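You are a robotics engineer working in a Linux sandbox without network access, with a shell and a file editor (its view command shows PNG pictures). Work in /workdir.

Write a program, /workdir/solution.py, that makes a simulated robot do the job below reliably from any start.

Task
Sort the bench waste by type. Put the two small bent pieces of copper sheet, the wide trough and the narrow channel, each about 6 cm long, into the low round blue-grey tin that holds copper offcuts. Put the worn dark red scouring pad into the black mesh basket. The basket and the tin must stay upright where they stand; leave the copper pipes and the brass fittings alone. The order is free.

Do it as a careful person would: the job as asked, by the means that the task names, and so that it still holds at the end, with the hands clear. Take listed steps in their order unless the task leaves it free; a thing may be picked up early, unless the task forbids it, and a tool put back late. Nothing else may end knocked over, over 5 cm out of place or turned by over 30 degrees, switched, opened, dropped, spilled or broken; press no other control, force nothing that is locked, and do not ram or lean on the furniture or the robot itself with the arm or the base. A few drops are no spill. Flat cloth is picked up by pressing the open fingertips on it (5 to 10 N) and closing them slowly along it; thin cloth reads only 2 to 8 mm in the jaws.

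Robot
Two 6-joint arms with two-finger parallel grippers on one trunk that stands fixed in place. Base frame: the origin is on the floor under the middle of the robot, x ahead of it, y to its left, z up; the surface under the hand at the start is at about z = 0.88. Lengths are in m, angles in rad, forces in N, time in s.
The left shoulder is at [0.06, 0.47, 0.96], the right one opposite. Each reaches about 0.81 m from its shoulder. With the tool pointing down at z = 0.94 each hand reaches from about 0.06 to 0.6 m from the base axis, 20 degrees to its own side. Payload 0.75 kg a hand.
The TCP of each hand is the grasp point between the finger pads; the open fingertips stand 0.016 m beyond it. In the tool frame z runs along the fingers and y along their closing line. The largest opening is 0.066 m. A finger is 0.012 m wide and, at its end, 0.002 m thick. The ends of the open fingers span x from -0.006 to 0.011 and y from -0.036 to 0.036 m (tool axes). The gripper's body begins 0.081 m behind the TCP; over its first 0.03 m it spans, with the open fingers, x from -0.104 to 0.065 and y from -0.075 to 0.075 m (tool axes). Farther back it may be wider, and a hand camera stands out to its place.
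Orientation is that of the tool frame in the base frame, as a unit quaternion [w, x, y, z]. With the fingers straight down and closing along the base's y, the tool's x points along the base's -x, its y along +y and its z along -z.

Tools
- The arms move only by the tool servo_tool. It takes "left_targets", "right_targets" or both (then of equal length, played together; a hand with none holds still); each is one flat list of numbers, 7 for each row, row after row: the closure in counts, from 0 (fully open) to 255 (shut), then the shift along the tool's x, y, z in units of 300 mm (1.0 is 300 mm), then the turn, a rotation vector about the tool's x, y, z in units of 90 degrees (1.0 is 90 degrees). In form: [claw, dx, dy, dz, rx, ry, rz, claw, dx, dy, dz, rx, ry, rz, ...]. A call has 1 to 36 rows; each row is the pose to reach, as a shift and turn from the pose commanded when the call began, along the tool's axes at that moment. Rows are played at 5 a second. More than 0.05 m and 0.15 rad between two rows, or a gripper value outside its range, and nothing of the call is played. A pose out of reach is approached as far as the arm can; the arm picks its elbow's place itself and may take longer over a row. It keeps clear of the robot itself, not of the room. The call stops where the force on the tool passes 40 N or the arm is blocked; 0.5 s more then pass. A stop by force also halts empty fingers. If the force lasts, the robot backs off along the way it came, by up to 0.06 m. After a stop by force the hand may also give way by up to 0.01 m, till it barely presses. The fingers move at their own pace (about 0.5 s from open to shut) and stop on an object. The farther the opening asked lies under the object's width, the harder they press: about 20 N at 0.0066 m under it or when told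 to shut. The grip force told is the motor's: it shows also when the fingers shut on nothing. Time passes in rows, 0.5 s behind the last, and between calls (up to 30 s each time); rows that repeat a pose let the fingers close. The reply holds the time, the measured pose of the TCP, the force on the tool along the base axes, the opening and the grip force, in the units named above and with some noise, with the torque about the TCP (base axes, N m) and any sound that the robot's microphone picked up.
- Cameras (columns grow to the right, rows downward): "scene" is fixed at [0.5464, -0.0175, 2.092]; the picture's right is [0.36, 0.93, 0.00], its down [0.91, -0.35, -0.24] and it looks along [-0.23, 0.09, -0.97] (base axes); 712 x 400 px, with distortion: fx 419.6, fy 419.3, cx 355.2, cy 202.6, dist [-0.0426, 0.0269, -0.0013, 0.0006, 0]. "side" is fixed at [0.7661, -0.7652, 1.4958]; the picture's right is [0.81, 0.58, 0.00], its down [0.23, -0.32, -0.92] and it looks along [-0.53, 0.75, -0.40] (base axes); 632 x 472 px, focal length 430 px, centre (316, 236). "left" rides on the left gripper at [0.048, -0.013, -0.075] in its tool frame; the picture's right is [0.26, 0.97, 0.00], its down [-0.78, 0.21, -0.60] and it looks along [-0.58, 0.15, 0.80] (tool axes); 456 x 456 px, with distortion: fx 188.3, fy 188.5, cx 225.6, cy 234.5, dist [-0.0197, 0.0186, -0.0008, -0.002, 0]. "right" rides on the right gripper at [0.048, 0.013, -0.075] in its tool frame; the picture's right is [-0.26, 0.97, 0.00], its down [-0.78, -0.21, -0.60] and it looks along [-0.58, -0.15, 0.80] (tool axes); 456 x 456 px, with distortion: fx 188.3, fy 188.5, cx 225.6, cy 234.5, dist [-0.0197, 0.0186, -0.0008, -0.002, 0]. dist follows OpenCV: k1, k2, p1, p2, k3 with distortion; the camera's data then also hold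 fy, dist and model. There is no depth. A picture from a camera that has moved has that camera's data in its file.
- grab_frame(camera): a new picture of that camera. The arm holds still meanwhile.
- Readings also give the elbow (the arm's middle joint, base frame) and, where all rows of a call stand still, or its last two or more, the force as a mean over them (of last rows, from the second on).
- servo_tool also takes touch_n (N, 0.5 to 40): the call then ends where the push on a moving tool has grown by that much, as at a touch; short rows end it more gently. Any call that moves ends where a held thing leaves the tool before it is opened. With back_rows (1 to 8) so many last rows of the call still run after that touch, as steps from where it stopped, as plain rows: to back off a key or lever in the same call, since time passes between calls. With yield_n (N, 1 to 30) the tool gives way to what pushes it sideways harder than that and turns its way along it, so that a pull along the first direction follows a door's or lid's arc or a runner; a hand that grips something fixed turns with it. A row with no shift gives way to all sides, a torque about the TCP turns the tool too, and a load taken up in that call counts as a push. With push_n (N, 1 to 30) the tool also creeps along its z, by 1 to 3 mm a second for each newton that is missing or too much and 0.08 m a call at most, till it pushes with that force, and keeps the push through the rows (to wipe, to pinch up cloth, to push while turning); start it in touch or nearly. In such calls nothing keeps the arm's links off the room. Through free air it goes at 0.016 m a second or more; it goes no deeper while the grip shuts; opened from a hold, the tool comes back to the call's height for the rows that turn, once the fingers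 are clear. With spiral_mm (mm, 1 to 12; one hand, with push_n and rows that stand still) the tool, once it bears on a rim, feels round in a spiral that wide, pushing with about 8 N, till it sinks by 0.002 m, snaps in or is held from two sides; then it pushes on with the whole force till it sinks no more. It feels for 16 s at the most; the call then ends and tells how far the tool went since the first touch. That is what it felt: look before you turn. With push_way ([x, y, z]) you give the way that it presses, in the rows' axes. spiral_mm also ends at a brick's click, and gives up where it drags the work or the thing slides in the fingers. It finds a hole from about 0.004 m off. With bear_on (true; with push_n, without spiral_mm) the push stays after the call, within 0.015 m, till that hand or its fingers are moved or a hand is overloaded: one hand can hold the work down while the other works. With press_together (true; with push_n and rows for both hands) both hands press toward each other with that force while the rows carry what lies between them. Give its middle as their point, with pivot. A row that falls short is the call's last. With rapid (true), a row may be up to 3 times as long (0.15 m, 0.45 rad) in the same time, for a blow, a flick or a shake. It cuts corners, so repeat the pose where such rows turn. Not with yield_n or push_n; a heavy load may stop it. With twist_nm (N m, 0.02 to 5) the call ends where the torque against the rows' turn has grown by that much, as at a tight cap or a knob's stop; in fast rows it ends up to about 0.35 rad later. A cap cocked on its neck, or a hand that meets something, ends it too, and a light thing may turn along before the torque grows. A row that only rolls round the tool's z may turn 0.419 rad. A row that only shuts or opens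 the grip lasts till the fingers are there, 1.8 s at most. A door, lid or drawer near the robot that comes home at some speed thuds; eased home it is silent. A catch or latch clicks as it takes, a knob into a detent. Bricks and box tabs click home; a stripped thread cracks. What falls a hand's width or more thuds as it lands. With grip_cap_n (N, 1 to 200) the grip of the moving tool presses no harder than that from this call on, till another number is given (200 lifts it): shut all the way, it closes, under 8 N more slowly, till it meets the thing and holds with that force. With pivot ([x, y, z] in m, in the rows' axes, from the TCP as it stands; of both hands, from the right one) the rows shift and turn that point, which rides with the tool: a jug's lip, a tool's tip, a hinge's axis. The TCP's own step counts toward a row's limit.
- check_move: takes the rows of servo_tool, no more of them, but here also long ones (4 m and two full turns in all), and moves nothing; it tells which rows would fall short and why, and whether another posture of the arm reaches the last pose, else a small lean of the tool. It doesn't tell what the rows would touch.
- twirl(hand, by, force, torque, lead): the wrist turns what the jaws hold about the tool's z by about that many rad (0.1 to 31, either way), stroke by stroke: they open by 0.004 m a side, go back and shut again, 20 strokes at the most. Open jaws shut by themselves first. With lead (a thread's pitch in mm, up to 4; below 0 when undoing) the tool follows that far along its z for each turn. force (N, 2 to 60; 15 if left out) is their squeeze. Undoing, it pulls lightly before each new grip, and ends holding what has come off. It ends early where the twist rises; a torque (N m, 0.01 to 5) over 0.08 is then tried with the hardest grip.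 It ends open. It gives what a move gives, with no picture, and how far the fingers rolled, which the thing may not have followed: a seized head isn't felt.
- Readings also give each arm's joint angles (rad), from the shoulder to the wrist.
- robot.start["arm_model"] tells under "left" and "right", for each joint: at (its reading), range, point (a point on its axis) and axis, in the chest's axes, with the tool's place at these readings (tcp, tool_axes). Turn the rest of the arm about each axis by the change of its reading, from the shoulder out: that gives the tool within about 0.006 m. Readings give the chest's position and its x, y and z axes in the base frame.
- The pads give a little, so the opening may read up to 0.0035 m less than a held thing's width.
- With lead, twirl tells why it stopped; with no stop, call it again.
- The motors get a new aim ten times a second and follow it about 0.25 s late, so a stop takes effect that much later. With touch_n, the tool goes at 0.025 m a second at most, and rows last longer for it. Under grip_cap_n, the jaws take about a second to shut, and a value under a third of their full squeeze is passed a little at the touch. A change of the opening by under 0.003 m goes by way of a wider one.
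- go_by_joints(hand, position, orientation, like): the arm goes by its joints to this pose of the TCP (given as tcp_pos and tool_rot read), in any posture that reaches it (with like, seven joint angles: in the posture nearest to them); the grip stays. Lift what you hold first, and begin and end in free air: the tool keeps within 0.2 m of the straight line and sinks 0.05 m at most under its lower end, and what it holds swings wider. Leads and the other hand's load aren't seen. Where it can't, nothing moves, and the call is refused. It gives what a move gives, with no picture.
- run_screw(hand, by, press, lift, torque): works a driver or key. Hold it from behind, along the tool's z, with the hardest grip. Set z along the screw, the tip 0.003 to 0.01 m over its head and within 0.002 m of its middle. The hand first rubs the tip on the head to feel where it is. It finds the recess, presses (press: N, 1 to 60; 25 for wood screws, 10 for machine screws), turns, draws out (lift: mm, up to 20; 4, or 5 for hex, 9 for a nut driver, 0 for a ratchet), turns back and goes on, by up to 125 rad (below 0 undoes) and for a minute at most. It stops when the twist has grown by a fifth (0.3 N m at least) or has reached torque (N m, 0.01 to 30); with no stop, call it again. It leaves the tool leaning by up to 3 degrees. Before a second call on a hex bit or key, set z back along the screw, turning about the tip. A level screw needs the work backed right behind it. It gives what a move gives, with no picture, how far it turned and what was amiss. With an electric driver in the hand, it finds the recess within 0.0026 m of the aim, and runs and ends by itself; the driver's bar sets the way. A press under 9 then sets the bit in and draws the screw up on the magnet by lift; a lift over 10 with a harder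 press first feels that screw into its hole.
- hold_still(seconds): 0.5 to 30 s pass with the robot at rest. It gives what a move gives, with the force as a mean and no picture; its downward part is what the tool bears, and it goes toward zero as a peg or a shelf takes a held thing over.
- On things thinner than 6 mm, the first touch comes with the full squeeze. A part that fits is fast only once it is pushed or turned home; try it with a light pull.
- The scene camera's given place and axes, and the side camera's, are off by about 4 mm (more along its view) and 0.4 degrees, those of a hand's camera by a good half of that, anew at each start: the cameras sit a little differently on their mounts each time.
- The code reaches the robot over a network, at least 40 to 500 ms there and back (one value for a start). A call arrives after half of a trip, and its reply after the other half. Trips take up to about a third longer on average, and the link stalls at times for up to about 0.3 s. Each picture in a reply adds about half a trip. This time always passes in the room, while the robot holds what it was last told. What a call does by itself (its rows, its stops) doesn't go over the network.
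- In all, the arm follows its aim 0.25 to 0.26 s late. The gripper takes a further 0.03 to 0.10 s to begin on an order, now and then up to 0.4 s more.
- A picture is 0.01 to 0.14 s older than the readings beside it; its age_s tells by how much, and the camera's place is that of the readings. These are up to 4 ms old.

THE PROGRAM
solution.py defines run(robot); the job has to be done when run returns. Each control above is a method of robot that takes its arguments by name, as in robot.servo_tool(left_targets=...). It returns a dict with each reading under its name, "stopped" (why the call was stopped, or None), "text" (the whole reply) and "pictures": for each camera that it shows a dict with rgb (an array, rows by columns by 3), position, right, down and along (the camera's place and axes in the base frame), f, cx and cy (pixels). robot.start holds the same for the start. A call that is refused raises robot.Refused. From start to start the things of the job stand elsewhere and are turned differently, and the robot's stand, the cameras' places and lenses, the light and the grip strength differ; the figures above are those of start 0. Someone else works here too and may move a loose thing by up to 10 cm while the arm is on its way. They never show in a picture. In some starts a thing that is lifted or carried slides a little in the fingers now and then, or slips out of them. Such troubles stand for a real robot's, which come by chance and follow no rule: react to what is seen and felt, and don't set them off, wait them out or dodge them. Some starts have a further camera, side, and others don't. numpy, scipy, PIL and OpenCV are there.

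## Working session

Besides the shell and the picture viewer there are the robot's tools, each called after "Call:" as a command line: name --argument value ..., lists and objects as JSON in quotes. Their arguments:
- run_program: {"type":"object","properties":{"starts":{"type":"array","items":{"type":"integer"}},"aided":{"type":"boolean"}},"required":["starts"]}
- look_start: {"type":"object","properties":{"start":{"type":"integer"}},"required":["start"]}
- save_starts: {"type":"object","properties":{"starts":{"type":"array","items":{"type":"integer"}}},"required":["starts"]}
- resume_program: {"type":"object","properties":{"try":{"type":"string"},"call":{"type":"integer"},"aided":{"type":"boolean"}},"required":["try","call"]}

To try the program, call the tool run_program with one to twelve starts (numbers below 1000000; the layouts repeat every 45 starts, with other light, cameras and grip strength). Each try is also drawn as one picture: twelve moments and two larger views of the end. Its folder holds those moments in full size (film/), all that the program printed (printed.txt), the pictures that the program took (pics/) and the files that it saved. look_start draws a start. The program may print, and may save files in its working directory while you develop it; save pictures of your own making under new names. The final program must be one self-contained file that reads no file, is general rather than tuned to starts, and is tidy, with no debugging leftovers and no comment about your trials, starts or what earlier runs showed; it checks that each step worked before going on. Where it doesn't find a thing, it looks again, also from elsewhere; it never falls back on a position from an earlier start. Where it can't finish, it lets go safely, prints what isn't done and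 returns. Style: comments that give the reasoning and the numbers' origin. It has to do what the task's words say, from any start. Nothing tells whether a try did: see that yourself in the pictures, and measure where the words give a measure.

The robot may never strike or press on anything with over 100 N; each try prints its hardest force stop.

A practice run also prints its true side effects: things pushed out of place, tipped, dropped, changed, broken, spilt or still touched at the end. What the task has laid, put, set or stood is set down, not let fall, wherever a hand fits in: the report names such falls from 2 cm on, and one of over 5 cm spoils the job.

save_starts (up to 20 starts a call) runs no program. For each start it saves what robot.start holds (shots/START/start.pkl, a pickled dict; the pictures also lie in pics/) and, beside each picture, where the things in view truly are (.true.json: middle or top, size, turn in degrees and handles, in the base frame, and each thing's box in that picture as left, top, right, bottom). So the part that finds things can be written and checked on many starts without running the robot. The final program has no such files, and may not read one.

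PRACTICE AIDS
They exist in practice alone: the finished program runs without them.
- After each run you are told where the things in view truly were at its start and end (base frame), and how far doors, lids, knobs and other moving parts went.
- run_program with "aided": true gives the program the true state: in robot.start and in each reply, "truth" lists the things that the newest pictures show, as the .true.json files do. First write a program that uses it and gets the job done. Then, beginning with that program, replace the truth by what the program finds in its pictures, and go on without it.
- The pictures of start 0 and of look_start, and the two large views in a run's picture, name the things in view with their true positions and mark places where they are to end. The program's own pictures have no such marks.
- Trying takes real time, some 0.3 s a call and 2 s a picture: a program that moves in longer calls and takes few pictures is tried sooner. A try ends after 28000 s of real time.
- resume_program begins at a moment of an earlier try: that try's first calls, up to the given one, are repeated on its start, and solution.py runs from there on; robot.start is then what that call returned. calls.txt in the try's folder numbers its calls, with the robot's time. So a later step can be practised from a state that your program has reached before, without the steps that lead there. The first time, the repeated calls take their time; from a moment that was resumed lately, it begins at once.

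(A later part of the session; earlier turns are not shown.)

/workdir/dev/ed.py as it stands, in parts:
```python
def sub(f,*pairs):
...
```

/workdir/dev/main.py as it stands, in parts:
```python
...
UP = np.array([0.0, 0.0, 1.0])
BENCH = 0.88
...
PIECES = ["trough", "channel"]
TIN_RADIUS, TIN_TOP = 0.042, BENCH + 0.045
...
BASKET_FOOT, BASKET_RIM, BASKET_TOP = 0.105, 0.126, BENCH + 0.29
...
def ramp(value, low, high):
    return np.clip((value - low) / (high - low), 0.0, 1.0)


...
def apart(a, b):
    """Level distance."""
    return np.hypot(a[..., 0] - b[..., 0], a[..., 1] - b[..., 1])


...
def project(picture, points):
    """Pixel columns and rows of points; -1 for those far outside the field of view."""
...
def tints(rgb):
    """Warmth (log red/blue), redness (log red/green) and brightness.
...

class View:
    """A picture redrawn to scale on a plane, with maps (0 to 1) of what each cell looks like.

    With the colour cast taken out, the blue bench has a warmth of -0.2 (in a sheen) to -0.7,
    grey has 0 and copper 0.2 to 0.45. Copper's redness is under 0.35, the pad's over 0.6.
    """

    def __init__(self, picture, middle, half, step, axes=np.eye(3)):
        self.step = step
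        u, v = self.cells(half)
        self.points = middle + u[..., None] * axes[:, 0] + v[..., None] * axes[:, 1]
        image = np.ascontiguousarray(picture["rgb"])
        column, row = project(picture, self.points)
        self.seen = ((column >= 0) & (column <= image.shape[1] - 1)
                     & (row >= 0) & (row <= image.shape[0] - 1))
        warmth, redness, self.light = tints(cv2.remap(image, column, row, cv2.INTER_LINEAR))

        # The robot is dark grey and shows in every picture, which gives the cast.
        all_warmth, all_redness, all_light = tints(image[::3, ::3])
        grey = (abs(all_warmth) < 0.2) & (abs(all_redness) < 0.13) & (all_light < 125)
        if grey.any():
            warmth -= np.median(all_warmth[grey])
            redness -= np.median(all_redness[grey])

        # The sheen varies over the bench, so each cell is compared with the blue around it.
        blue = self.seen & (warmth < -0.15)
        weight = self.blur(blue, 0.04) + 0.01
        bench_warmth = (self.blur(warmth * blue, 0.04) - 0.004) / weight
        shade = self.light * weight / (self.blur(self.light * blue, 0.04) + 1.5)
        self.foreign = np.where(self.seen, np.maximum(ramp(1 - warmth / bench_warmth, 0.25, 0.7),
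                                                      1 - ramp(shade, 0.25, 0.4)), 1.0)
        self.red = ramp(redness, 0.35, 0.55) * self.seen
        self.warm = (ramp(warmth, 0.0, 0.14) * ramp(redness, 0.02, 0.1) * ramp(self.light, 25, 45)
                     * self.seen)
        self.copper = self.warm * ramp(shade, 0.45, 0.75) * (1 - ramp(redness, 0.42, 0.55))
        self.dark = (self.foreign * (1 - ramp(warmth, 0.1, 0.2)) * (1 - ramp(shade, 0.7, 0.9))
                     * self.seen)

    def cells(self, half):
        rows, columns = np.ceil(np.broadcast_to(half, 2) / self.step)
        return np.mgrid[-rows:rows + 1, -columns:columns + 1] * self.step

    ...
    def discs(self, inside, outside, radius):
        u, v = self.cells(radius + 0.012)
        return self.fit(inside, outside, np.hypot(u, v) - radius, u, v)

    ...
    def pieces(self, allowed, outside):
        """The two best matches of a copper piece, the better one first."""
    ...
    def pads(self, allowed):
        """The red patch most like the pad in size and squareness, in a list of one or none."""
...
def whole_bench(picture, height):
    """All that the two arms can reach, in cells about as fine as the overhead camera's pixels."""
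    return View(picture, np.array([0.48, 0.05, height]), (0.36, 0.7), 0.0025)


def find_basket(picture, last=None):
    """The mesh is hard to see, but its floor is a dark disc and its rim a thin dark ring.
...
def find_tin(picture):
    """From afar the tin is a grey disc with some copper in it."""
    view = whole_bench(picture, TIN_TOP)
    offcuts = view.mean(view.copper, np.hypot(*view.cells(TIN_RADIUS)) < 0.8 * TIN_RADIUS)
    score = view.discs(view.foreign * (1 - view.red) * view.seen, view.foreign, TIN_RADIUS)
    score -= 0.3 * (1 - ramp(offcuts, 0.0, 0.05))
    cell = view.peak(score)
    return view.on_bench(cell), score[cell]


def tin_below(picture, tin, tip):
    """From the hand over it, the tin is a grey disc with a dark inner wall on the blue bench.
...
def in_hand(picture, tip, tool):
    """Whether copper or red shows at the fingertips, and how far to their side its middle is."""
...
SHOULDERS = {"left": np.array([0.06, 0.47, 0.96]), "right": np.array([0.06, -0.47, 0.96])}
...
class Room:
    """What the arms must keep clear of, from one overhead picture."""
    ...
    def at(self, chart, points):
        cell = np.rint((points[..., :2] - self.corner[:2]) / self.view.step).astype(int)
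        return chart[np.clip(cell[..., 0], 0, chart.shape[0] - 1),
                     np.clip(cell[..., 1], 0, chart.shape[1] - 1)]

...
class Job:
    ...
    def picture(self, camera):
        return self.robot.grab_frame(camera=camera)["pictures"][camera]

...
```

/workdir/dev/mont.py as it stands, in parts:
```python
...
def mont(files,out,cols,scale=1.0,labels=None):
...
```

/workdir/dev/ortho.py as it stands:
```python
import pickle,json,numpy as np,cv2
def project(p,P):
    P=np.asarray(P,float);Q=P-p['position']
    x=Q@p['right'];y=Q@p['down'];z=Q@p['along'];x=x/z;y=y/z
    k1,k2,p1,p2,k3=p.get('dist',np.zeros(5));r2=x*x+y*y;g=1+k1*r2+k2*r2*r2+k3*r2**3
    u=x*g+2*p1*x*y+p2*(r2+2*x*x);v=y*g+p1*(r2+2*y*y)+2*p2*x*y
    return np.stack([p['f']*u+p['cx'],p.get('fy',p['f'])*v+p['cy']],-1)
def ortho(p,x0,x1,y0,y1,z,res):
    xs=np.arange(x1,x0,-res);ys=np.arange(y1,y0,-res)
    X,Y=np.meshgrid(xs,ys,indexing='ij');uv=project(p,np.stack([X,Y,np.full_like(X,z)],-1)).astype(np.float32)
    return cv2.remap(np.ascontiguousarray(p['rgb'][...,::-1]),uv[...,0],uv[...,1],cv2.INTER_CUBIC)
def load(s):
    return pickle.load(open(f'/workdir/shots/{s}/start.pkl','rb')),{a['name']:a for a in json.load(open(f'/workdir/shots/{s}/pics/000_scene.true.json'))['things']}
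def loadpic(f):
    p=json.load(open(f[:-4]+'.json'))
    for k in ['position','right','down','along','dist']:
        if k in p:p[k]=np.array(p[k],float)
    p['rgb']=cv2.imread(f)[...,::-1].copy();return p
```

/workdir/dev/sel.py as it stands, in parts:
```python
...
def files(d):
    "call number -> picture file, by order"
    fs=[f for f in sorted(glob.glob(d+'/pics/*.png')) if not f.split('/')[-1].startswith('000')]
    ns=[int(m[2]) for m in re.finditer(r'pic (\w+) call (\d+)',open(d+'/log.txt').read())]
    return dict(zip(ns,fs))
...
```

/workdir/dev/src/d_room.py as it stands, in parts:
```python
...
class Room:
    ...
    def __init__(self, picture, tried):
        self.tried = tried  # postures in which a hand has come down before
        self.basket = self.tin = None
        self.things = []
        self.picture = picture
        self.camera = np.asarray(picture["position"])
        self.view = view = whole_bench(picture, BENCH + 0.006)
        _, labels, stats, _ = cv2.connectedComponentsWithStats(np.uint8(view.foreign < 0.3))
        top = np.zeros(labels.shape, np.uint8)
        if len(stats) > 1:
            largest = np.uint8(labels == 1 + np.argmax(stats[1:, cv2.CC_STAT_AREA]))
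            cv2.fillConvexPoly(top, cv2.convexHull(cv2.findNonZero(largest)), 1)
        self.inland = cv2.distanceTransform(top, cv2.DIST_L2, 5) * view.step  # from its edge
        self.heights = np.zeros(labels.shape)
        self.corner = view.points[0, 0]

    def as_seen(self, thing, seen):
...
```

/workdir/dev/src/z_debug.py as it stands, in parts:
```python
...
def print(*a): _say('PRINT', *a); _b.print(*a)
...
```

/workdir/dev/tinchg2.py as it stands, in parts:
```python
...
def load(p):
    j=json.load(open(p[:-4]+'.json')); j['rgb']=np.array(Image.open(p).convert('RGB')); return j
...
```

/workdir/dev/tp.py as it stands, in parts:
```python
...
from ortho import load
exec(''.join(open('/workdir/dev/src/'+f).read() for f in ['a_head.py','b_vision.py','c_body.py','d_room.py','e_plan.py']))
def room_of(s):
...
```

Call:
save_starts --starts '[91,97,135,136,137,138,139,140,141,142,143,144,145,146,147,148,149,150,151,152]'

```text
shots/91: start.pkl, pics/000_scene.true.json, pics/000_right.true.json, pics/000_left.true.json, pics/000_side.true.json
shots/97: start.pkl, pics/000_scene.true.json, pics/000_right.true.json, pics/000_left.true.json, pics/000_side.true.json
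shots/135: start.pkl, pics/000_scene.true.json, pics/000_right.true.json, pics/000_left.true.json, pics/000_side.true.json
shots/136: start.pkl, pics/000_scene.true.json, pics/000_right.true.json, pics/000_left.true.json, pics/000_side.true.json
shots/137: start.pkl, pics/000_scene.true.json, pics/000_right.true.json, pics/000_left.true.json, pics/000_side.true.json
shots/138: start.pkl, pics/000_scene.true.json, pics/000_right.true.json, pics/000_left.true.json, pics/000_side.true.json
shots/139: start.pkl, pics/000_scene.true.json, pics/000_right.true.json, pics/000_left.true.json, pics/000_side.true.json
shots/140: start.pkl, pics/000_scene.true.json, pics/000_right.true.json, pics/000_left.true.json, pics/000_side.true.json
shots/141: start.pkl, pics/000_scene.true.json, pics/000_right.true.json, pics/000_left.true.json, pics/000_side.true.json
shots/142: start.pkl, pics/000_scene.true.json, pics/000_right.true.json, pics/000_left.true.json, pics/000_side.true.json
shots/143: start.pkl, pics/000_scene.true.json, pics/000_right.true.json, pics/000_left.true.json, pics/000_side.true.json
shots/144: start.pkl, pics/000_scene.true.json, pics/000_right.true.json, pics/000_left.true.json, pics/000_side.true.json
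shots/145: start.pkl, pics/000_scene.true.json, pics/000_right.true.json, pics/000_left.true.json, pics/000_side.true.json
shots/146: start.pkl, pics/000_scene.true.json, pics/000_right.true.json, pics/000_left.true.json, pics/000_side.true.json
shots/147: start.pkl, pics/000_scene.true.json, pics/000_right.true.json, pics/000_left.true.json, pics/000_side.true.json
shots/148: start.pkl, pics/000_scene.true.json, pics/000_right.true.json, pics/000_left.true.json, pics/000_side.true.json
shots/149: start.pkl, pics/000_scene.true.json, pics/000_right.true.json, pics/000_left.true.json, pics/000_side.true.json
shots/150: start.pkl, pics/000_scene.true.json, pics/000_right.true.json, pics/000_left.true.json, pics/000_side.true.json
shots/151: start.pkl, pics/000_scene.true.json, pics/000_right.true.json, pics/000_left.true.json, pics/000_side.true.json
shots/152: start.pkl, pics/000_scene.true.json, pics/000_right.true.json, pics/000_left.true.json, pics/000_side.true.json
```

Call:
save_starts --starts '[153,154,155,156,157,158,159,160,161,162,163,164,165,166,167,168,169,180,181,182]'

```text
shots/153: start.pkl, pics/000_scene.true.json, pics/000_right.true.json, pics/000_left.true.json, pics/000_side.true.json
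shots/154: start.pkl, pics/000_scene.true.json, pics/000_right.true.json, pics/000_left.true.json, pics/000_side.true.json
shots/155: start.pkl, pics/000_scene.true.json, pics/000_right.true.json, pics/000_left.true.json, pics/000_side.true.json
shots/156: start.pkl, pics/000_scene.true.json, pics/000_right.true.json, pics/000_left.true.json, pics/000_side.true.json
shots/157: start.pkl, pics/000_scene.true.json, pics/000_right.true.json, pics/000_left.true.json, pics/000_side.true.json
shots/158: start.pkl, pics/000_scene.true.json, pics/000_right.true.json, pics/000_left.true.json, pics/000_side.true.json
shots/159: start.pkl, pics/000_scene.true.json, pics/000_right.true.json, pics/000_left.true.json, pics/000_side.true.json
shots/160: start.pkl, pics/000_scene.true.json, pics/000_right.true.json, pics/000_left.true.json, pics/000_side.true.json
shots/161: start.pkl, pics/000_scene.true.json, pics/000_right.true.json, pics/000_left.true.json, pics/000_side.true.json
shots/162: start.pkl, pics/000_scene.true.json, pics/000_right.true.json, pics/000_left.true.json, pics/000_side.true.json
shots/163: start.pkl, pics/000_scene.true.json, pics/000_right.true.json, pics/000_left.true.json, pics/000_side.true.json
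shots/164: start.pkl, pics/000_scene.true.json, pics/000_right.true.json, pics/000_left.true.json, pics/000_side.true.json
shots/165: start.pkl, pics/000_scene.true.json, pics/000_right.true.json, pics/000_left.true.json, pics/000_side.true.json
shots/166: start.pkl, pics/000_scene.true.json, pics/000_right.true.json, pics/000_left.true.json, pics/000_side.true.json
shots/167: start.pkl, pics/000_scene.true.json, pics/000_right.true.json, pics/000_left.true.json, pics/000_side.true.json
shots/168: start.pkl, pics/000_scene.true.json, pics/000_right.true.json, pics/000_left.true.json, pics/000_side.true.json
shots/169: start.pkl, pics/000_scene.true.json, pics/000_right.true.json, pics/000_left.true.json, pics/000_side.true.json
shots/180: start.pkl, pics/000_scene.true.json, pics/000_right.true.json, pics/000_left.true.json, pics/000_side.true.json
shots/181: start.pkl, pics/000_scene.true.json, pics/000_right.true.json, pics/000_left.true.json, pics/000_side.true.json
shots/182: start.pkl, pics/000_scene.true.json, pics/000_right.true.json, pics/000_left.true.json, pics/000_side.true.json
```

Call:
save_starts --starts '[183,184,185,186,187,188,189,190,191,192,193,194,195,196,197,198,199,200,201,202]'

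```text
shots/183: start.pkl, pics/000_scene.true.json, pics/000_right.true.json, pics/000_left.true.json, pics/000_side.true.json
shots/184: start.pkl, pics/000_scene.true.json, pics/000_right.true.json, pics/000_left.true.json, pics/000_side.true.json
shots/185: start.pkl, pics/000_scene.true.json, pics/000_right.true.json, pics/000_left.true.json, pics/000_side.true.json
shots/186: start.pkl, pics/000_scene.true.json, pics/000_right.true.json, pics/000_left.true.json, pics/000_side.true.json
shots/187: start.pkl, pics/000_scene.true.json, pics/000_right.true.json, pics/000_left.true.json, pics/000_side.true.json
shots/188: start.pkl, pics/000_scene.true.json, pics/000_right.true.json, pics/000_left.true.json, pics/000_side.true.json
shots/189: start.pkl, pics/000_scene.true.json, pics/000_right.true.json, pics/000_left.true.json, pics/000_side.true.json
shots/190: start.pkl, pics/000_scene.true.json, pics/000_right.true.json, pics/000_left.true.json, pics/000_side.true.json
shots/191: start.pkl, pics/000_scene.true.json, pics/000_right.true.json, pics/000_left.true.json, pics/000_side.true.json
shots/192: start.pkl, pics/000_scene.true.json, pics/000_right.true.json, pics/000_left.true.json, pics/000_side.true.json
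shots/193: start.pkl, pics/000_scene.true.json, pics/000_right.true.json, pics/000_left.true.json, pics/000_side.true.json
shots/194: start.pkl, pics/000_scene.true.json, pics/000_right.true.json, pics/000_left.true.json, pics/000_side.true.json
shots/195: start.pkl, pics/000_scene.true.json, pics/000_right.true.json, pics/000_left.true.json, pics/000_side.true.json
shots/196: start.pkl, pics/000_scene.true.json, pics/000_right.true.json, pics/000_left.true.json, pics/000_side.true.json
shots/197: start.pkl, pics/000_scene.true.json, pics/000_right.true.json, pics/000_left.true.json, pics/000_side.true.json
shots/198: start.pkl, pics/000_scene.true.json, pics/000_right.true.json, pics/000_left.true.json, pics/000_side.true.json
shots/199: start.pkl, pics/000_scene.true.json, pics/000_right.true.json, pics/000_left.true.json, pics/000_side.true.json
shots/200: start.pkl, pics/000_scene.true.json, pics/000_right.true.json, pics/000_left.true.json, pics/000_side.true.json
shots/201: start.pkl, pics/000_scene.true.json, pics/000_right.true.json, pics/000_left.true.json, pics/000_side.true.json
shots/202: start.pkl, pics/000_scene.true.json, pics/000_right.true.json, pics/000_left.true.json, pics/000_side.true.json
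```

Call:
save_starts --starts '[203,204,205,206,207,208,209,210,211,212,213,214,225,226,227,228,229,230,231,232]'

```text
shots/203: start.pkl, pics/000_scene.true.json, pics/000_right.true.json, pics/000_left.true.json, pics/000_side.true.json
shots/204: start.pkl, pics/000_scene.true.json, pics/000_right.true.json, pics/000_left.true.json, pics/000_side.true.json
shots/205: start.pkl, pics/000_scene.true.json, pics/000_right.true.json, pics/000_left.true.json, pics/000_side.true.json
shots/206: start.pkl, pics/000_scene.true.json, pics/000_right.true.json, pics/000_left.true.json, pics/000_side.true.json
shots/207: start.pkl, pics/000_scene.true.json, pics/000_right.true.json, pics/000_left.true.json, pics/000_side.true.json
shots/208: start.pkl, pics/000_scene.true.json, pics/000_right.true.json, pics/000_left.true.json, pics/000_side.true.json
shots/209: start.pkl, pics/000_scene.true.json, pics/000_right.true.json, pics/000_left.true.json, pics/000_side.true.json
shots/210: start.pkl, pics/000_scene.true.json, pics/000_right.true.json, pics/000_left.true.json, pics/000_side.true.json
shots/211: start.pkl, pics/000_scene.true.json, pics/000_right.true.json, pics/000_left.true.json, pics/000_side.true.json
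shots/212: start.pkl, pics/000_scene.true.json, pics/000_right.true.json, pics/000_left.true.json, pics/000_side.true.json
shots/213: start.pkl, pics/000_scene.true.json, pics/000_right.true.json, pics/000_left.true.json, pics/000_side.true.json
shots/214: start.pkl, pics/000_scene.true.json, pics/000_right.true.json, pics/000_left.true.json, pics/000_side.true.json
shots/225: start.pkl, pics/000_scene.true.json, pics/000_right.true.json, pics/000_left.true.json, pics/000_side.true.json
shots/226: start.pkl, pics/000_scene.true.json, pics/000_right.true.json, pics/000_left.true.json, pics/000_side.true.json
shots/227: start.pkl, pics/000_scene.true.json, pics/000_right.true.json, pics/000_left.true.json, pics/000_side.true.json
shots/228: start.pkl, pics/000_scene.true.json, pics/000_right.true.json, pics/000_left.true.json, pics/000_side.true.json
shots/229: start.pkl, pics/000_scene.true.json, pics/000_right.true.json, pics/000_left.true.json, pics/000_side.true.json
shots/230: start.pkl, pics/000_scene.true.json, pics/000_right.true.json, pics/000_left.true.json, pics/000_side.true.json
shots/231: start.pkl, pics/000_scene.true.json, pics/000_right.true.json, pics/000_left.true.json, pics/000_side.true.json
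shots/232: start.pkl, pics/000_scene.true.json, pics/000_right.true.json, pics/000_left.true.json, pics/000_side.true.json
```

Call:
save_starts --starts '[233,234,235,236,237,238,239,240,241,242,243,244,245,246,247,248,249,250,251,252]'

```text
shots/233: start.pkl, pics/000_scene.true.json, pics/000_right.true.json, pics/000_left.true.json, pics/000_side.true.json
shots/234: start.pkl, pics/000_scene.true.json, pics/000_right.true.json, pics/000_left.true.json, pics/000_side.true.json
shots/235: start.pkl, pics/000_scene.true.json, pics/000_right.true.json, pics/000_left.true.json, pics/000_side.true.json
shots/236: start.pkl, pics/000_scene.true.json, pics/000_right.true.json, pics/000_left.true.json, pics/000_side.true.json
shots/237: start.pkl, pics/000_scene.true.json, pics/000_right.true.json, pics/000_left.true.json, pics/000_side.true.json
shots/238: start.pkl, pics/000_scene.true.json, pics/000_right.true.json, pics/000_left.true.json, pics/000_side.true.json
shots/239: start.pkl, pics/000_scene.true.json, pics/000_right.true.json, pics/000_left.true.json, pics/000_side.true.json
shots/240: start.pkl, pics/000_scene.true.json, pics/000_right.true.json, pics/000_left.true.json, pics/000_side.true.json
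shots/241: start.pkl, pics/000_scene.true.json, pics/000_right.true.json, pics/000_left.true.json, pics/000_side.true.json
shots/242: start.pkl, pics/000_scene.true.json, pics/000_right.true.json, pics/000_left.true.json, pics/000_side.true.json
shots/243: start.pkl, pics/000_scene.true.json, pics/000_right.true.json, pics/000_left.true.json, pics/000_side.true.json
shots/244: start.pkl, pics/000_scene.true.json, pics/000_right.true.json, pics/000_left.true.json, pics/000_side.true.json
shots/245: start.pkl, pics/000_scene.true.json, pics/000_right.true.json, pics/000_left.true.json, pics/000_side.true.json
shots/246: start.pkl, pics/000_scene.true.json, pics/000_right.true.json, pics/000_left.true.json, pics/000_side.true.json
shots/247: start.pkl, pics/000_scene.true.json, pics/000_right.true.json, pics/000_left.true.json, pics/000_side.true.json
shots/248: start.pkl, pics/000_scene.true.json, pics/000_right.true.json, pics/000_left.true.json, pics/000_side.true.json
shots/249: start.pkl, pics/000_scene.true.json, pics/000_right.true.json, pics/000_left.true.json, pics/000_side.true.json
shots/250: start.pkl, pics/000_scene.true.json, pics/000_right.true.json, pics/000_left.true.json, pics/000_side.true.json
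shots/251: start.pkl, pics/000_scene.true.json, pics/000_right.true.json, pics/000_left.true.json, pics/000_side.true.json
shots/252: start.pkl, pics/000_scene.true.json, pics/000_right.true.json, pics/000_left.true.json, pics/000_side.true.json
```

Call:
save_starts --starts '[253,254,255,256,257,258,259,270,271,272,273,274,275,276,277,278,279,280,281,282]'

```text
shots/253: start.pkl, pics/000_scene.true.json, pics/000_right.true.json, pics/000_left.true.json, pics/000_side.true.json
shots/254: start.pkl, pics/000_scene.true.json, pics/000_right.true.json, pics/000_left.true.json, pics/000_side.true.json
shots/255: start.pkl, pics/000_scene.true.json, pics/000_right.true.json, pics/000_left.true.json, pics/000_side.true.json
shots/256: start.pkl, pics/000_scene.true.json, pics/000_right.true.json, pics/000_left.true.json, pics/000_side.true.json
shots/257: start.pkl, pics/000_scene.true.json, pics/000_right.true.json, pics/000_left.true.json, pics/000_side.true.json
shots/258: start.pkl, pics/000_scene.true.json, pics/000_right.true.json, pics/000_left.true.json, pics/000_side.true.json
shots/259: start.pkl, pics/000_scene.true.json, pics/000_right.true.json, pics/000_left.true.json, pics/000_side.true.json
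shots/270: start.pkl, pics/000_scene.true.json, pics/000_right.true.json, pics/000_left.true.json, pics/000_side.true.json
shots/271: start.pkl, pics/000_scene.true.json, pics/000_right.true.json, pics/000_left.true.json, pics/000_side.true.json
shots/272: start.pkl, pics/000_scene.true.json, pics/000_right.true.json, pics/000_left.true.json, pics/000_side.true.json
shots/273: start.pkl, pics/000_scene.true.json, pics/000_right.true.json, pics/000_left.true.json, pics/000_side.true.json
shots/274: start.pkl, pics/000_scene.true.json, pics/000_right.true.json, pics/000_left.true.json, pics/000_side.true.json
shots/275: start.pkl, pics/000_scene.true.json, pics/000_right.true.json, pics/000_left.true.json, pics/000_side.true.json
shots/276: start.pkl, pics/000_scene.true.json, pics/000_right.true.json, pics/000_left.true.json, pics/000_side.true.json
shots/277: start.pkl, pics/000_scene.true.json, pics/000_right.true.json, pics/000_left.true.json, pics/000_side.true.json
shots/278: start.pkl, pics/000_scene.true.json, pics/000_right.true.json, pics/000_left.true.json, pics/000_side.true.json
shots/279: start.pkl, pics/000_scene.true.json, pics/000_right.true.json, pics/000_left.true.json, pics/000_side.true.json
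shots/280: start.pkl, pics/000_scene.true.json, pics/000_right.true.json, pics/000_left.true.json, pics/000_side.true.json
shots/281: start.pkl, pics/000_scene.true.json, pics/000_right.true.json, pics/000_left.true.json, pics/000_side.true.json
shots/282: start.pkl, pics/000_scene.true.json, pics/000_right.true.json, pics/000_left.true.json, pics/000_side.true.json
```

Call:
save_starts --starts '[283,284,285,286,287,288,289,290,291,292,293,294,295,296,297,298,299,300,301,302]'

```text
shots/283: start.pkl, pics/000_scene.true.json, pics/000_right.true.json, pics/000_left.true.json, pics/000_side.true.json
shots/284: start.pkl, pics/000_scene.true.json, pics/000_right.true.json, pics/000_left.true.json, pics/000_side.true.json
shots/285: start.pkl, pics/000_scene.true.json, pics/000_right.true.json, pics/000_left.true.json, pics/000_side.true.json
shots/286: start.pkl, pics/000_scene.true.json, pics/000_right.true.json, pics/000_left.true.json, pics/000_side.true.json
shots/287: start.pkl, pics/000_scene.true.json, pics/000_right.true.json, pics/000_left.true.json, pics/000_side.true.json
shots/288: start.pkl, pics/000_scene.true.json, pics/000_right.true.json, pics/000_left.true.json, pics/000_side.true.json
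shots/289: start.pkl, pics/000_scene.true.json, pics/000_right.true.json, pics/000_left.true.json, pics/000_side.true.json
shots/290: start.pkl, pics/000_scene.true.json, pics/000_right.true.json, pics/000_left.true.json, pics/000_side.true.json
shots/291: start.pkl, pics/000_scene.true.json, pics/000_right.true.json, pics/000_left.true.json, pics/000_side.true.json
shots/292: start.pkl, pics/000_scene.true.json, pics/000_right.true.json, pics/000_left.true.json, pics/000_side.true.json
shots/293: start.pkl, pics/000_scene.true.json, pics/000_right.true.json, pics/000_left.true.json, pics/000_side.true.json
shots/294: start.pkl, pics/000_scene.true.json, pics/000_right.true.json, pics/000_left.true.json, pics/000_side.true.json
shots/295: start.pkl, pics/000_scene.true.json, pics/000_right.true.json, pics/000_left.true.json, pics/000_side.true.json
shots/296: start.pkl, pics/000_scene.true.json, pics/000_right.true.json, pics/000_left.true.json, pics/000_side.true.json
shots/297: start.pkl, pics/000_scene.true.json, pics/000_right.true.json, pics/000_left.true.json, pics/000_side.true.json
shots/298: start.pkl, pics/000_scene.true.json, pics/000_right.true.json, pics/000_left.true.json, pics/000_side.true.json
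shots/299: start.pkl, pics/000_scene.true.json, pics/000_right.true.json, pics/000_left.true.json, pics/000_side.true.json
shots/300: start.pkl, pics/000_scene.true.json, pics/000_right.true.json, pics/000_left.true.json, pics/000_side.true.json
shots/301: start.pkl, pics/000_scene.true.json, pics/000_right.true.json, pics/000_left.true.json, pics/000_side.true.json
shots/302: start.pkl, pics/000_scene.true.json, pics/000_right.true.json, pics/000_left.true.json, pics/000_side.true.json
```

```bash
cd /workdir; cat dev/tv3.py | head -50; cat dev/sel.py dev/mont.py; python3 -c "
import json;print(json.load(open('shots/91/pics/000_scene.true.json')).__repr__()[:500])"; nproc
```

```text
import sys,time;sys.path.insert(0,'/workdir/dev')
from ortho import load,project as pj
from mont import mont
import numpy as np,cv2
ims=[]
for s in [0,12,27]:
    st,T=load(s);b=T['waste paper basket'];print(b)
    for cam in ['side','scene']:
        p=st['pictures'][cam];c=np.array(b['centre']);S=4
        im=cv2.resize(np.ascontiguousarray(p['rgb'][...,::-1]),None,fx=S,fy=S,interpolation=cv2.INTER_CUBIC)
        a=np.linspace(0,2*np.pi,25)
        for z,r,col in [(1.17,.126,(0,255,0)),(1.15,.126,(0,0,255)),(.88,.105,(0,255,255))]:
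            for u,v in pj(p,np.c_[c[0]+r*np.cos(a),c[1]+r*np.sin(a),a*0+z]):cv2.circle(im,(int((u+.5)*S),int((v+.5)*S)),2,col,-1)
        u,v=(pj(p,c)*S).astype(int);im=np.pad(im,((300,300),(300,300),(0,0)));ims.append(im[v+40:v+560,u+60:u+540])
mont(ims[0::2]+ims[1::2],'/workdir/view/a.png',3,1,list('abcdef'))
# montage of the pictures taken just before log lines matching a word
import sys,glob,re;sys.path.insert(0,'/workdir/dev')
import cv2,numpy as np
from mont import mont
def calls(d,word):
    out=[];last=None
    for l in open(d+'/log.txt'):
        m=re.search(r'pic (\w+) call (\d+)',l)
        if m:last=m
        elif word in l and last and (not out or out[-1][0]!=int(last[2])):out.append((int(last[2]),last[1],l))
    return out
def files(d):
    "call number -> picture file, by order"
    fs=[f for f in sorted(glob.glob(d+'/pics/*.png')) if not f.split('/')[-1].startswith('000')]
    ns=[int(m[2]) for m in re.finditer(r'pic (\w+) call (\d+)',open(d+'/log.txt').read())]
    return dict(zip(ns,fs))
if __name__=='__main__':
    ims=[];L=[];S=int(sys.argv[4])
    for d in sorted(glob.glob('/workdir/runs/'+sys.argv[1]+'*')):
        F=files(d)
        for n,cam,l in calls(d,sys.argv[2]):
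            if cam in('scene','side'):continue
            im=cv2.imread(F[n]);ims.append(cv2.resize(im[20:340,68:388],(S,S),interpolation=cv2.INTER_AREA));L.append(d.split('start')[-1]+':'+F[n].split('/')[-1][:3]+' '+re.findall(r'-?\d\.\d\d\d',l.split(sys.argv[2])[1]+'0.000')[-2 if 'tin' in sys.argv[2] else 0])
    mont(ims,'/workdir/view/a.png',int(sys.argv[3]),1,L)
import sys,cv2,numpy as np
def mont(files,out,cols,scale=1.0,labels=None):
    ims=[]
    for i,f in enumerate(files):
        im=cv2.imread(f) if isinstance(f,str) else f
        if im is None: continue
        im=cv2.resize(im,None,fx=scale,fy=scale,interpolation=cv2.INTER_AREA if scale<1 else cv2.INTER_CUBIC)
        l=labels[i] if labels else (f if isinstance(f,str) else str(i))
        cv2.putText(im,l[-40:],(3,14),0,0.45,(0,0,0),3);cv2.putText(im,l[-40:],(3,14),0,0.45,(0,255,255),1)
        ims.append(im)
    h=max(i.shape[0] for i in ims);w=max(i.shape[1] for i in ims)
    rows=(len(ims)+cols-1)//cols
    M=np.zeros((rows*h,cols*w,3),np.uint8)
    for k,im in enumerate(ims):
        M[(k//cols)*h:(k//cols)*h+im.shape[0],(k%cols)*w:(k%cols)*w+im.shape[1]]=im
    cv2.imwrite(out,M)
if __name__=='__main__':
    mont(sys.argv[4:],sys.argv[1],int(sys.argv[2]),float(sys.argv[3]))
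{'time_s': 0.0, 'things': [{'name': 'copper trough', 'centre': [0.605, -0.065, 0.884], 'size': [0.048, 0.063, 0.01], 'yaw': -87.0, 'tilt': 27, 'foot_top_z': [0.864, 0.904], 'box': [442, 200, 464, 214]}, {'name': 'scrap tin', 'centre': [0.373, -0.335, 0.903], 'size': [0.084, 0.082, 0.045], 'yaw': -120.0, 'tilt': 0, 'foot_top_z': [0.88, 0.925], 'box': [371, 301, 403, 335]}, {'name': 'copper channel', 'centre': [0.532, -0.061, 0.884], 'size': [0.057, 0.029, 0.008], 'yaw': 103.0, 'tilt': 1, 'foot_to
2
```

```bash
cd /workdir/dev; cat > vs.py <<'E'
# survey test over all saved starts: vs.py [camera]
import sys,glob,pickle,json,os;sys.path.insert(0,'/workdir/dev')
import numpy as np,cv2
cv2.setNumThreads(1)
from main import *
from multiprocessing import Pool
CAM=sys.argv[1] if len(sys.argv)>1 else 'scene'
def loadshot(s):
    st=pickle.load(open('/workdir/shots/%s/start.pkl'%s,'rb'))
    T={t['name'].split()[-1]:np.array(t['centre']) for t in json.load(open('/workdir/shots/%s/pics/000_scene.true.json'%s))['things']}
    return st,T
def one(s):
    st,T=loadshot(s)
    if CAM not in st['pictures']: return None
    p=st['pictures'][CAM]
    room=Room(st['pictures']['scene'],[])
    b,bs=find_basket(p);t,ts=find_tin(p)
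    room.basket,room.tin=T['basket']*[1,1,0]+BENCH*UP,T['tin']*[1,1,0]+BENCH*UP
    view=whole_bench(p,BENCH+0.006)
    reach = np.min([apart(view.points, shoulder) for shoulder in SHOULDERS.values()], 0)
    allowed=view.seen&(apart(view.points,room.basket)>BASKET_FOOT)&(apart(view.points,room.tin)>TIN_RADIUS+0.005)&(room.at(room.inland,view.points)>0)&(reach<0.8)
    o={'s':s,'basket':bs if apart(b,T['basket'])<0.025 else -bs,'tin':ts if apart(t,T['tin'])<0.02 else -ts}
    for n in PIECES:
        th=view.pieces(apart(view.points,T[n])<0.018,view.foreign)[0]; o[n]=th.score
    f=view.pieces(allowed&(apart(view.points,T['trough'])>0.04)&(apart(view.points,T['channel'])>0.04),view.foreign)[0]
    o['false']=-f.score;o['fpos']=f.centre[:2].round(2)
    pd=view.pads(allowed); o['pad']=0 if not pd else pd[0].score*(1 if apart(pd[0].centre,T['pad'])<0.02 else -1)
    return o
if __name__=='__main__':
    S=sorted(int(x) for x in os.listdir('/workdir/shots'))
    with Pool(2) as P: R=[r for r in P.map(one,S) if r]
    pickle.dump(R,open('/tmp/vs_%s.pkl'%CAM,'wb'))
    print(len(R))
    for k in ('basket','tin','trough','channel','pad','false'):
        r=sorted(R,key=lambda o:o[k]); print(k,'med %.2f'%r[len(r)//2][k],*['%d:%.2f'%(o['s'],o[k])+(str(o['fpos']) if k=='false' else '') for o in r[:10]])
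E
time python3 vs.py scene
cat > cs.py <<'E'
import sys,os;sys.path.insert(0,'/workdir/dev')
from vs import loadshot
from main import *
S=sorted(int(x) for x in os.listdir('/workdir/shots'))
for cam in ('scene','side','left','right'):
    R=[]
    for s in S:
        st,T=loadshot(s)
        if cam not in st['pictures']: continue
        im=st['pictures'][cam]['rgb']; w,r,l=tints(im)
        if cam in('left','right'):
            m=np.zeros(w.shape,bool); m[400:,:90]=m[400:,-90:]=True
        else:
            pts=np.array([[x,y,0.96] for x in np.linspace(-.05,.12,8) for y in np.linspace(-.3,.3,12)])
            c,ro=project(st['pictures'][cam],pts); ok=(c>0)&(ro>0)&(c<w.shape[1]-1)&(ro<w.shape[0]-1); m=np.zeros(w.shape,bool); m[ro[ok].astype(int),c[ok].astype(int)]=True
        if not m.any(): continue
        blue=w<np.median(w[m])-0.25
        R.append((s,np.median(w[m]),np.median(r[m]),np.median(l[m]),np.median(w[blue]),np.median(l[blue])))
    R=np.array(R); print(cam,len(R))
    for i,n in enumerate(['robot warmth','robot redness','robot light','bench warmth','bench light'],1):
        o=np.argsort(R[:,i]); print('  ',n,np.percentile(R[:,i],[0,2,10,50,90,98,100]).round(2),R[o[:2],0].astype(int),R[o[-3:],0].astype(int))
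E
python3 cs.py
```

```text
175
basket med 0.67 207:0.45 202:0.45 272:0.49 253:0.49 28:0.50 205:0.50 27:0.52 203:0.53 33:0.53 293:0.53
tin med 0.94 232:0.43 277:0.47 27:0.50 187:0.67 211:0.67 7:0.73 284:0.80 142:0.83 287:0.84 20:0.85
trough med 0.87 91:0.12 164:0.71 0:0.71 188:0.72 141:0.74 287:0.75 225:0.77 163:0.77 140:0.77 97:0.78
channel med 0.83 91:0.01 164:0.67 287:0.70 299:0.71 256:0.74 284:0.74 8:0.74 186:0.74 14:0.75 0:0.75
pad med 0.83 91:0.72 138:0.77 241:0.78 202:0.80 19:0.80 14:0.80 158:0.80 247:0.80 159:0.81 299:0.81
false med -0.47 291:-0.56[ 0.59 -0.34] 232:-0.54[ 0.57 -0.3 ] 32:-0.54[ 0.62 -0.3 ] 28:-0.54[ 0.57 -0.15] 11:-0.54[ 0.58 -0.25] 231:-0.53[ 0.58 -0.39] 193:-0.53[ 0.68 -0.25] 156:-0.53[ 0.58 -0.34] 277:-0.53[ 0.57 -0.29] 33:-0.52[ 0.57 -0.25]
scene 175
   robot warmth [-0.16 -0.12 -0.06  0.03  0.1   0.15  0.19] [235 254] [278 168 230]
   robot redness [-0.11 -0.07 -0.03  0.01  0.05  0.08  0.11] [235 254] [141 230 239]
   robot light [ 53.    59.48  65.4   83.   100.3  110.04 167.  ] [140   8] [280 259  91]
   bench warmth [-0.88 -0.81 -0.72 -0.62 -0.55 -0.52 -0.44] [ 25 254] [241 230 141]
   bench light [113.   121.   134.   159.   188.   206.56 253.  ] [  8 239] [273 162  91]
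side 175
   robot warmth [-0.31 -0.14 -0.04  0.08  0.16  0.19  0.27] [187 194] [295 274  97]
   robot redness [-0.11 -0.07 -0.03  0.02  0.07  0.09  0.12] [187 208] [295 274  97]
   robot light [ 25.    45.74  56.7   77.   141.4  165.3  204.  ] [281 165] [293  18 213]
   bench warmth [-0.81 -0.77 -0.7  -0.53 -0.42 -0.33 -0.25] [138 254] [286 290 274]
   bench light [103.   120.   132.8  152.   174.6  186.52 209.  ] [31 25] [238 203 208]
left 175
   robot warmth [-0.14 -0.07 -0.03  0.03  0.11  0.17  0.21] [237  30] [147  97 192]
   robot redness [-0.12 -0.1  -0.06 -0.02  0.04  0.07  0.1 ] [159  30] [154 147  97]
   robot light [ 15.    18.    21.4   30.    56.    79.56 113.  ] [182  15] [180  97 150]
   bench warmth [-0.77 -0.75 -0.71 -0.63 -0.55 -0.51 -0.47] [ 32 237] [147  97 154]
   bench light [ 99.   102.48 118.4  142.   168.6  188.   229.  ] [207   8] [ 22 193 213]
right 175
   robot warmth [-0.15 -0.12 -0.09  0.02  0.11  0.16  0.31] [208  15] [255  31  97]
   robot redness [-0.15 -0.1  -0.08 -0.02  0.04  0.07  0.19] [249  22] [ 23 255  97]
   robot light [ 15.    17.96  23.    31.    61.    84.04 156.  ] [230 146] [280 212 250]
   bench warmth [-0.8  -0.77 -0.73 -0.64 -0.55 -0.5  -0.35] [249 288] [286   1  97]
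   bench light [114.   129.48 137.   163.   186.   203.52 215.  ] [229 258] [158 203 250]
real	5m17.901s
user	9m51.169s
sys	0m19.899s
```

```bash
cd /workdir/dev; python3 - <<'E'
import cv2,numpy as np,json
from sel import files;from mont import mont
from vs import loadshot
from main import *
def crop(p,c,h=40,S=400):
    u,v=[int(x) for x in project(p,np.array(c))]
    im=np.pad(p['rgb'][...,::-1],((h,h),(h,h),(0,0)))[v:v+2*h,u:u+2*h]
    return cv2.resize(im,(S,S),interpolation=cv2.INTER_CUBIC)
def load(f):
    j=json.load(open(f[:-4]+'.json')); j['rgb']=cv2.imread(f)[...,::-1]; return j
F=files('/workdir/runs/039_start96')
ims=[crop(load(F[91]),[.47,-.346,.89]),crop(load(F[93]),[.47,-.346,.89],110)]
for s,n in((91,'trough'),(232,'tin'),(277,'tin'),(27,'tin')):
    st,T=loadshot(s); ims.append(crop(st['pictures']['scene'],T[n]))
mont(ims,'/workdir/view/a.png',3,1,['96 scene','96 hand','91','232','277','27'])
st,T=loadshot(91);p=st['pictures']['scene']
for n in ('trough','channel'):
    u,v=[int(round(float(x))) for x in project(p,T[n])]; print(p['rgb'][v-1:v+2,u-1:u+2].reshape(-1,3).tolist())
print(p['rgb'][v+15,u])
E
```

```text
[[255, 255, 241], [253, 254, 236], [255, 255, 236], [253, 254, 240], [254, 254, 237], [254, 253, 237], [253, 255, 246], [252, 254, 241], [255, 255, 243]]
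[[255, 248, 213], [255, 254, 221], [255, 253, 227], [255, 251, 221], [255, 254, 219], [255, 254, 222], [255, 240, 220], [255, 253, 219], [255, 251, 217]]
[202 253 253]
```

View /workdir/view/a.png

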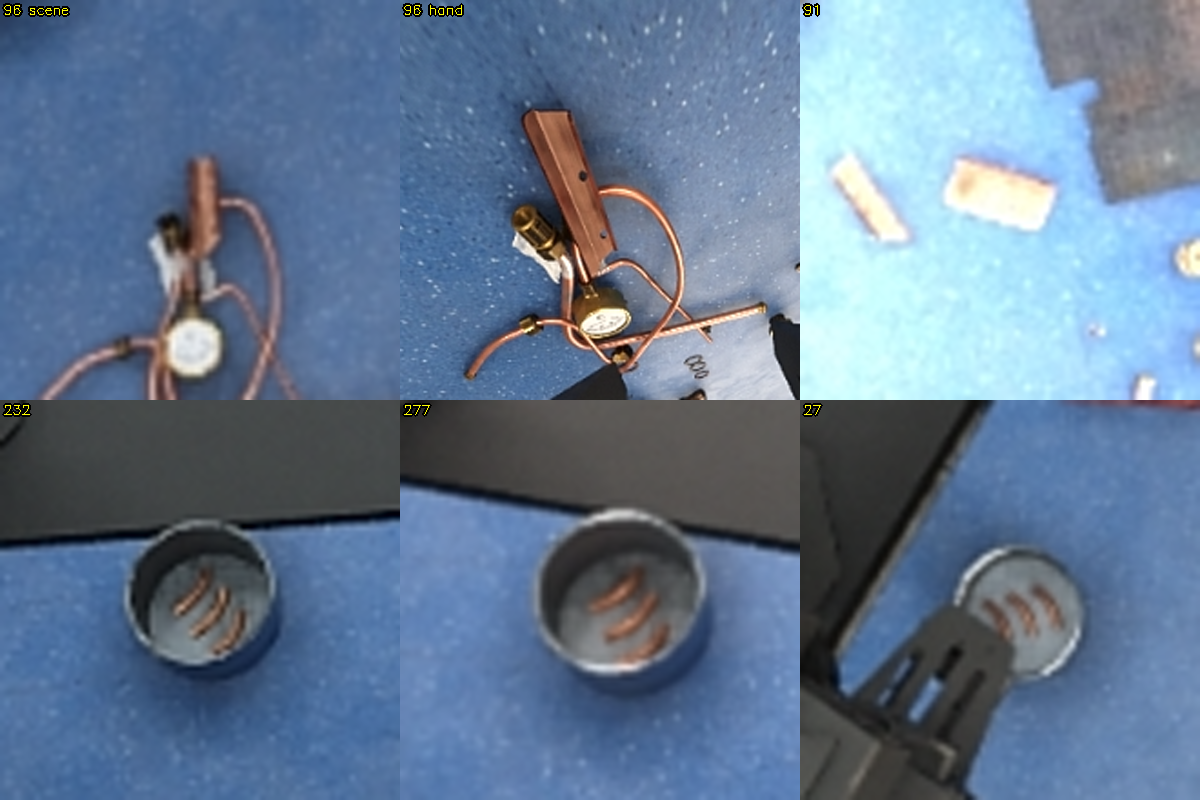

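```bash
cd /workdir/dev; cp main.py main_old.py; PYTHONPATH=. python3 - <<'E'
from ed import sub
sub('b_vision.py','''class View:
''','''def colour_cast(rgb):
    """The warmth and redness of grey in this picture.

    The robot is dark grey and shows in every picture. A cast can reach 0.3, which is half way
    to the bench's blue, so a narrower window is moved onto the grey step by step.
    """
    warmth, redness, light = tints(rgb[::3, ::3])
    cast = 0.0, 0.0
    for _ in range(4):
        grey = (abs(warmth - cast[0]) < 0.2) & (abs(redness - cast[1]) < 0.13) & (light < 125)
        if grey.any():
            cast = np.median(warmth[grey]), np.median(redness[grey])
    return cast


class View:
''',
'''        warmth, redness, self.light = tints(cv2.remap(image, column, row, cv2.INTER_LINEAR))

        # The robot is dark grey and shows in every picture, which gives the cast.
        all_warmth, all_redness, all_light = tints(image[::3, ::3])
        grey = (abs(all_warmth) < 0.2) & (abs(all_redness) < 0.13) & (all_light < 125)
        if grey.any():
            warmth -= np.median(all_warmth[grey])
            redness -= np.median(all_redness[grey])
''','''        warmth, redness, self.light = tints(cv2.remap(image, column, row, cv2.INTER_LINEAR))
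        # Overexposed, copper loses its red at 255 and turns cream, while a sheen stays white.
        burnt = ramp(self.light, 240, 252) * ramp(warmth, 0.0, 0.04) * self.seen
        cast = colour_cast(image)
        warmth, redness = warmth - cast[0], redness - cast[1]
''',
'''        self.copper = self.warm * ramp(shade, 0.45, 0.75) * (1 - ramp(redness, 0.42, 0.55))
''','''        self.copper = (np.maximum(self.warm * ramp(shade, 0.45, 0.75), burnt)
                       * (1 - ramp(redness, 0.42, 0.55)))
''',
'''    def cells(self, half):
''','''    def bench_top(self):
        """1 within the outline of the largest blue patch, whatever lies on it, else 0."""
        _, labels, stats, _ = cv2.connectedComponentsWithStats(np.uint8(self.foreign < 0.3))
        top = np.zeros(labels.shape, np.uint8)
        if len(stats) > 1:
            largest = np.uint8(labels == 1 + np.argmax(stats[1:, cv2.CC_STAT_AREA]))
            cv2.fillConvexPoly(top, cv2.convexHull(cv2.findNonZero(largest)), 1)
        return top

    def cells(self, half):
''',
'''    score = view.discs(view.foreign * (1 - view.red) * view.seen, view.foreign, TIN_RADIUS)
''','''    foreign = view.foreign * view.bench_top()  # it may stand at the very edge
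    score = view.discs(foreign * (1 - view.red) * view.seen, foreign, TIN_RADIUS)
''')
sub('d_room.py','''        self.view = view = whole_bench(picture, BENCH + 0.006)
        _, labels, stats, _ = cv2.connectedComponentsWithStats(np.uint8(view.foreign < 0.3))
        top = np.zeros(labels.shape, np.uint8)
        if len(stats) > 1:
            largest = np.uint8(labels == 1 + np.argmax(stats[1:, cv2.CC_STAT_AREA]))
            cv2.fillConvexPoly(top, cv2.convexHull(cv2.findNonZero(largest)), 1)
        self.inland = cv2.distanceTransform(top, cv2.DIST_L2, 5) * view.step  # from its edge
        self.heights = np.zeros(labels.shape)
        self.corner = view.points[0, 0]
''','''        self.view = whole_bench(picture, BENCH + 0.006)
        self.inland = self.margin(self.view.bench_top())  # the distance from the bench's edge
        self.heights = np.zeros_like(self.inland)
        self.corner = self.view.points[0, 0]

    def margin(self, region):
        return cv2.distanceTransform(np.uint8(region), cv2.DIST_L2, 5) * self.view.step
''')
E
sh build.sh
cat > hv.py <<'E'
# hand-picture regression, old vs new, with synthetic light
import sys,glob,re,json,pickle;sys.path.insert(0,'/workdir/dev')
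import numpy as np,cv2
cv2.setNumThreads(1)
import main as N, main_old as O
from sel import files
from multiprocessing import Pool
def load(f):
    j=json.load(open(f[:-4]+'.json')); j['rgb']=cv2.imread(f)[...,::-1]; return j
def cases(kind):
    out=[]
    for d in sorted(glob.glob('/workdir/runs/03[0134689]*')):
        F=files(d); last=None; tip=None; n=0
        for l in open(d+'/log.txt'):
            m=re.search(r' [rl] go \[([^\]]*)\]',l)
            if m: tip=np.array(m[1].split(),float)
            m=re.search(r'pic (\w+) call (\d+)',l)
            if m: last=(m[1],int(m[2])); used=False
            if last and last[0] in('left','right') and (' '+kind+' ') in l and not used and last[1] in F:
                used=True; n+=1
                if n>(4 if kind!='pieces' else 8): break
                if kind=='tin_below': r=np.array(re.search(r'\[\[([^\]]*)\]',l)[1].split(),float)
                elif kind=='pieces':
                    m=re.search(r'\((-?[\d.]+) (-?[\d.]+) a(\d+) s([\d.]+)',l); r=np.array([float(m[1]),float(m[2]),.88])
                    if float(m[4])<0.6 or tip[2]>1.1: continue
                else: r='True' in l
                out.append((F[last[1]],tip,r))
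    return out
LIGHTS={'as is':(0,1),'warm':(.25,1),'cool':(-.2,1),'bright':(0,1.5),'dark':(0,.65)}
def relit(p,w,g):
    q=dict(p); q['rgb']=np.uint8(np.clip(p['rgb']*g*np.exp(np.array([w*.55,0,-w*.45])),0,255)); return q
def one(a):
    kind,(f,tip,r)=a; p=load(f); o=[]
    for w,g in LIGHTS.values():
        q=relit(p,w,g); row=[]
        for M in (O,N):
            if kind=='tin_below':
                c,s=M.tin_below(q,r,tip); row.append(s if M.apart(c,r)<0.006 else -s)
            elif kind=='pieces':
                v=M.View(q,r+.005*M.UP,0.1,0.0015); t=v.pieces((M.apart(v.points,r)<0.04)&v.seen,v.copper)[0]; row.append(t.score if M.apart(t.centre,r)<0.007 else -abs(t.score))
            else:
                cam=np.array([q['right'],q['down'],q['along']]).T
                sg=1 if 'left' in f else -1
                ct=np.array([[.26*sg,.97,0],[-.78,.21*sg,-.6],[-.58,.15*sg,.8]]).T
                U,_,V=np.linalg.svd(cam@ct.T); h=M.in_hand(q,tip,U@V)[0]; row.append(1 if h==r else -1 if r else -2)
        o.append(row)
    return o
if __name__=='__main__':
    kind=sys.argv[1]; C=cases(kind)[::int(sys.argv[2]) if len(sys.argv)>2 else 1]
    with Pool(2) as P: R=np.array(P.map(one,[(kind,c) for c in C]))
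    pickle.dump((C,R),open('/tmp/hv_%s.pkl'%kind,'wb')); print(kind,len(C))
    for i,n in enumerate(LIGHTS):
        if kind=='in_hand': print('%-7s'%n,*['miss %d false %d |'%((R[:,i,k]==-1).sum(),(R[:,i,k]==-2).sum()) for k in (0,1)])
        else: print('%-7s'%n,*[str(np.percentile(R[:,i,k],[0,2,10,50]).round(2))+' wrong %d low %d |'%((R[:,i,k]<0).sum(),(abs(R[:,i,k])<(.6 if kind=='tin_below' else .45)).sum()) for k in (0,1)])
    print([('/'.join(C[j][0].split('/')[3::2]),round(float(R[j,0,1]),2)) for j in np.argsort(R[:,0,1])[:4]])
E
time python3 hv.py tin_below; python3 hv.py in_hand; time python3 hv.py pieces 2
```

```text
1274 ../main.py
tin_below 130
as is   [0.32 0.34 0.81 0.89] wrong 0 low 4 | [0.67 0.67 0.81 0.89] wrong 0 low 0 |
warm    [-0.28 -0.21  0.57  0.84] wrong 7 low 15 | [-0.18 -0.16  0.76  0.88] wrong 8 low 8 |
cool    [0.47 0.54 0.73 0.86] wrong 0 low 5 | [0.67 0.71 0.8  0.88] wrong 0 low 0 |
bright  [0.33 0.35 0.76 0.88] wrong 0 low 4 | [0.64 0.67 0.78 0.88] wrong 0 low 0 |
dark    [0.29 0.29 0.81 0.9 ] wrong 0 low 4 | [0.57 0.68 0.81 0.9 ] wrong 0 low 1 |
[('039_start97/067_right.png', 0.67), ('039_start97/073_right.png', 0.67), ('039_start97/076_right.png', 0.67), ('039_start97/070_right.png', 0.67)]
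in_hand 202
as is   miss 1 false 1 | miss 3 false 1 |
warm    miss 1 false 4 | miss 1 false 2 |
cool    miss 5 false 1 | miss 3 false 1 |
bright  miss 1 false 1 | miss 3 false 1 |
dark    miss 2 false 1 | miss 1 false 1 |
[('030_start29/068_right.png', -2.0), ('039_start97/1018_scene.png', -1.0), ('039_start97/1057_right.png', -1.0), ('039_start97/1030_right.png', -1.0)]
pieces 182
as is   [-0.25  0.7   0.87  0.92] wrong 2 low 3 | [-0.24  0.7   0.86  0.93] wrong 2 low 3 |
warm    [-0.5  -0.38  0.79  0.92] wrong 9 low 7 | [-0.61 -0.39  0.81  0.93] wrong 10 low 7 |
cool    [-0.25  0.63  0.84  0.91] wrong 2 low 3 | [-0.25  0.05  0.84  0.91] wrong 2 low 5 |
bright  [-0.8  -0.74  0.47  0.91] wrong 11 low 9 | [-0.63  0.32  0.81  0.92] wrong 3 low 3 |
dark    [-0.24  0.7   0.87  0.92] wrong 2 low 3 | [-0.24  0.41  0.86  0.92] wrong 4 low 4 |
[('039_start97/1015_scene.png', -0.24), ('039_start97/1133_right.png', -0.0), ('039_start97/1070_right.png', -0.0), ('034_start73/124_right.png', 0.66)]
real	0m39.111s
user	1m8.007s
sys	0m2.992s

real	6m55.889s
user	13m12.932s
sys	0m5.820s
```

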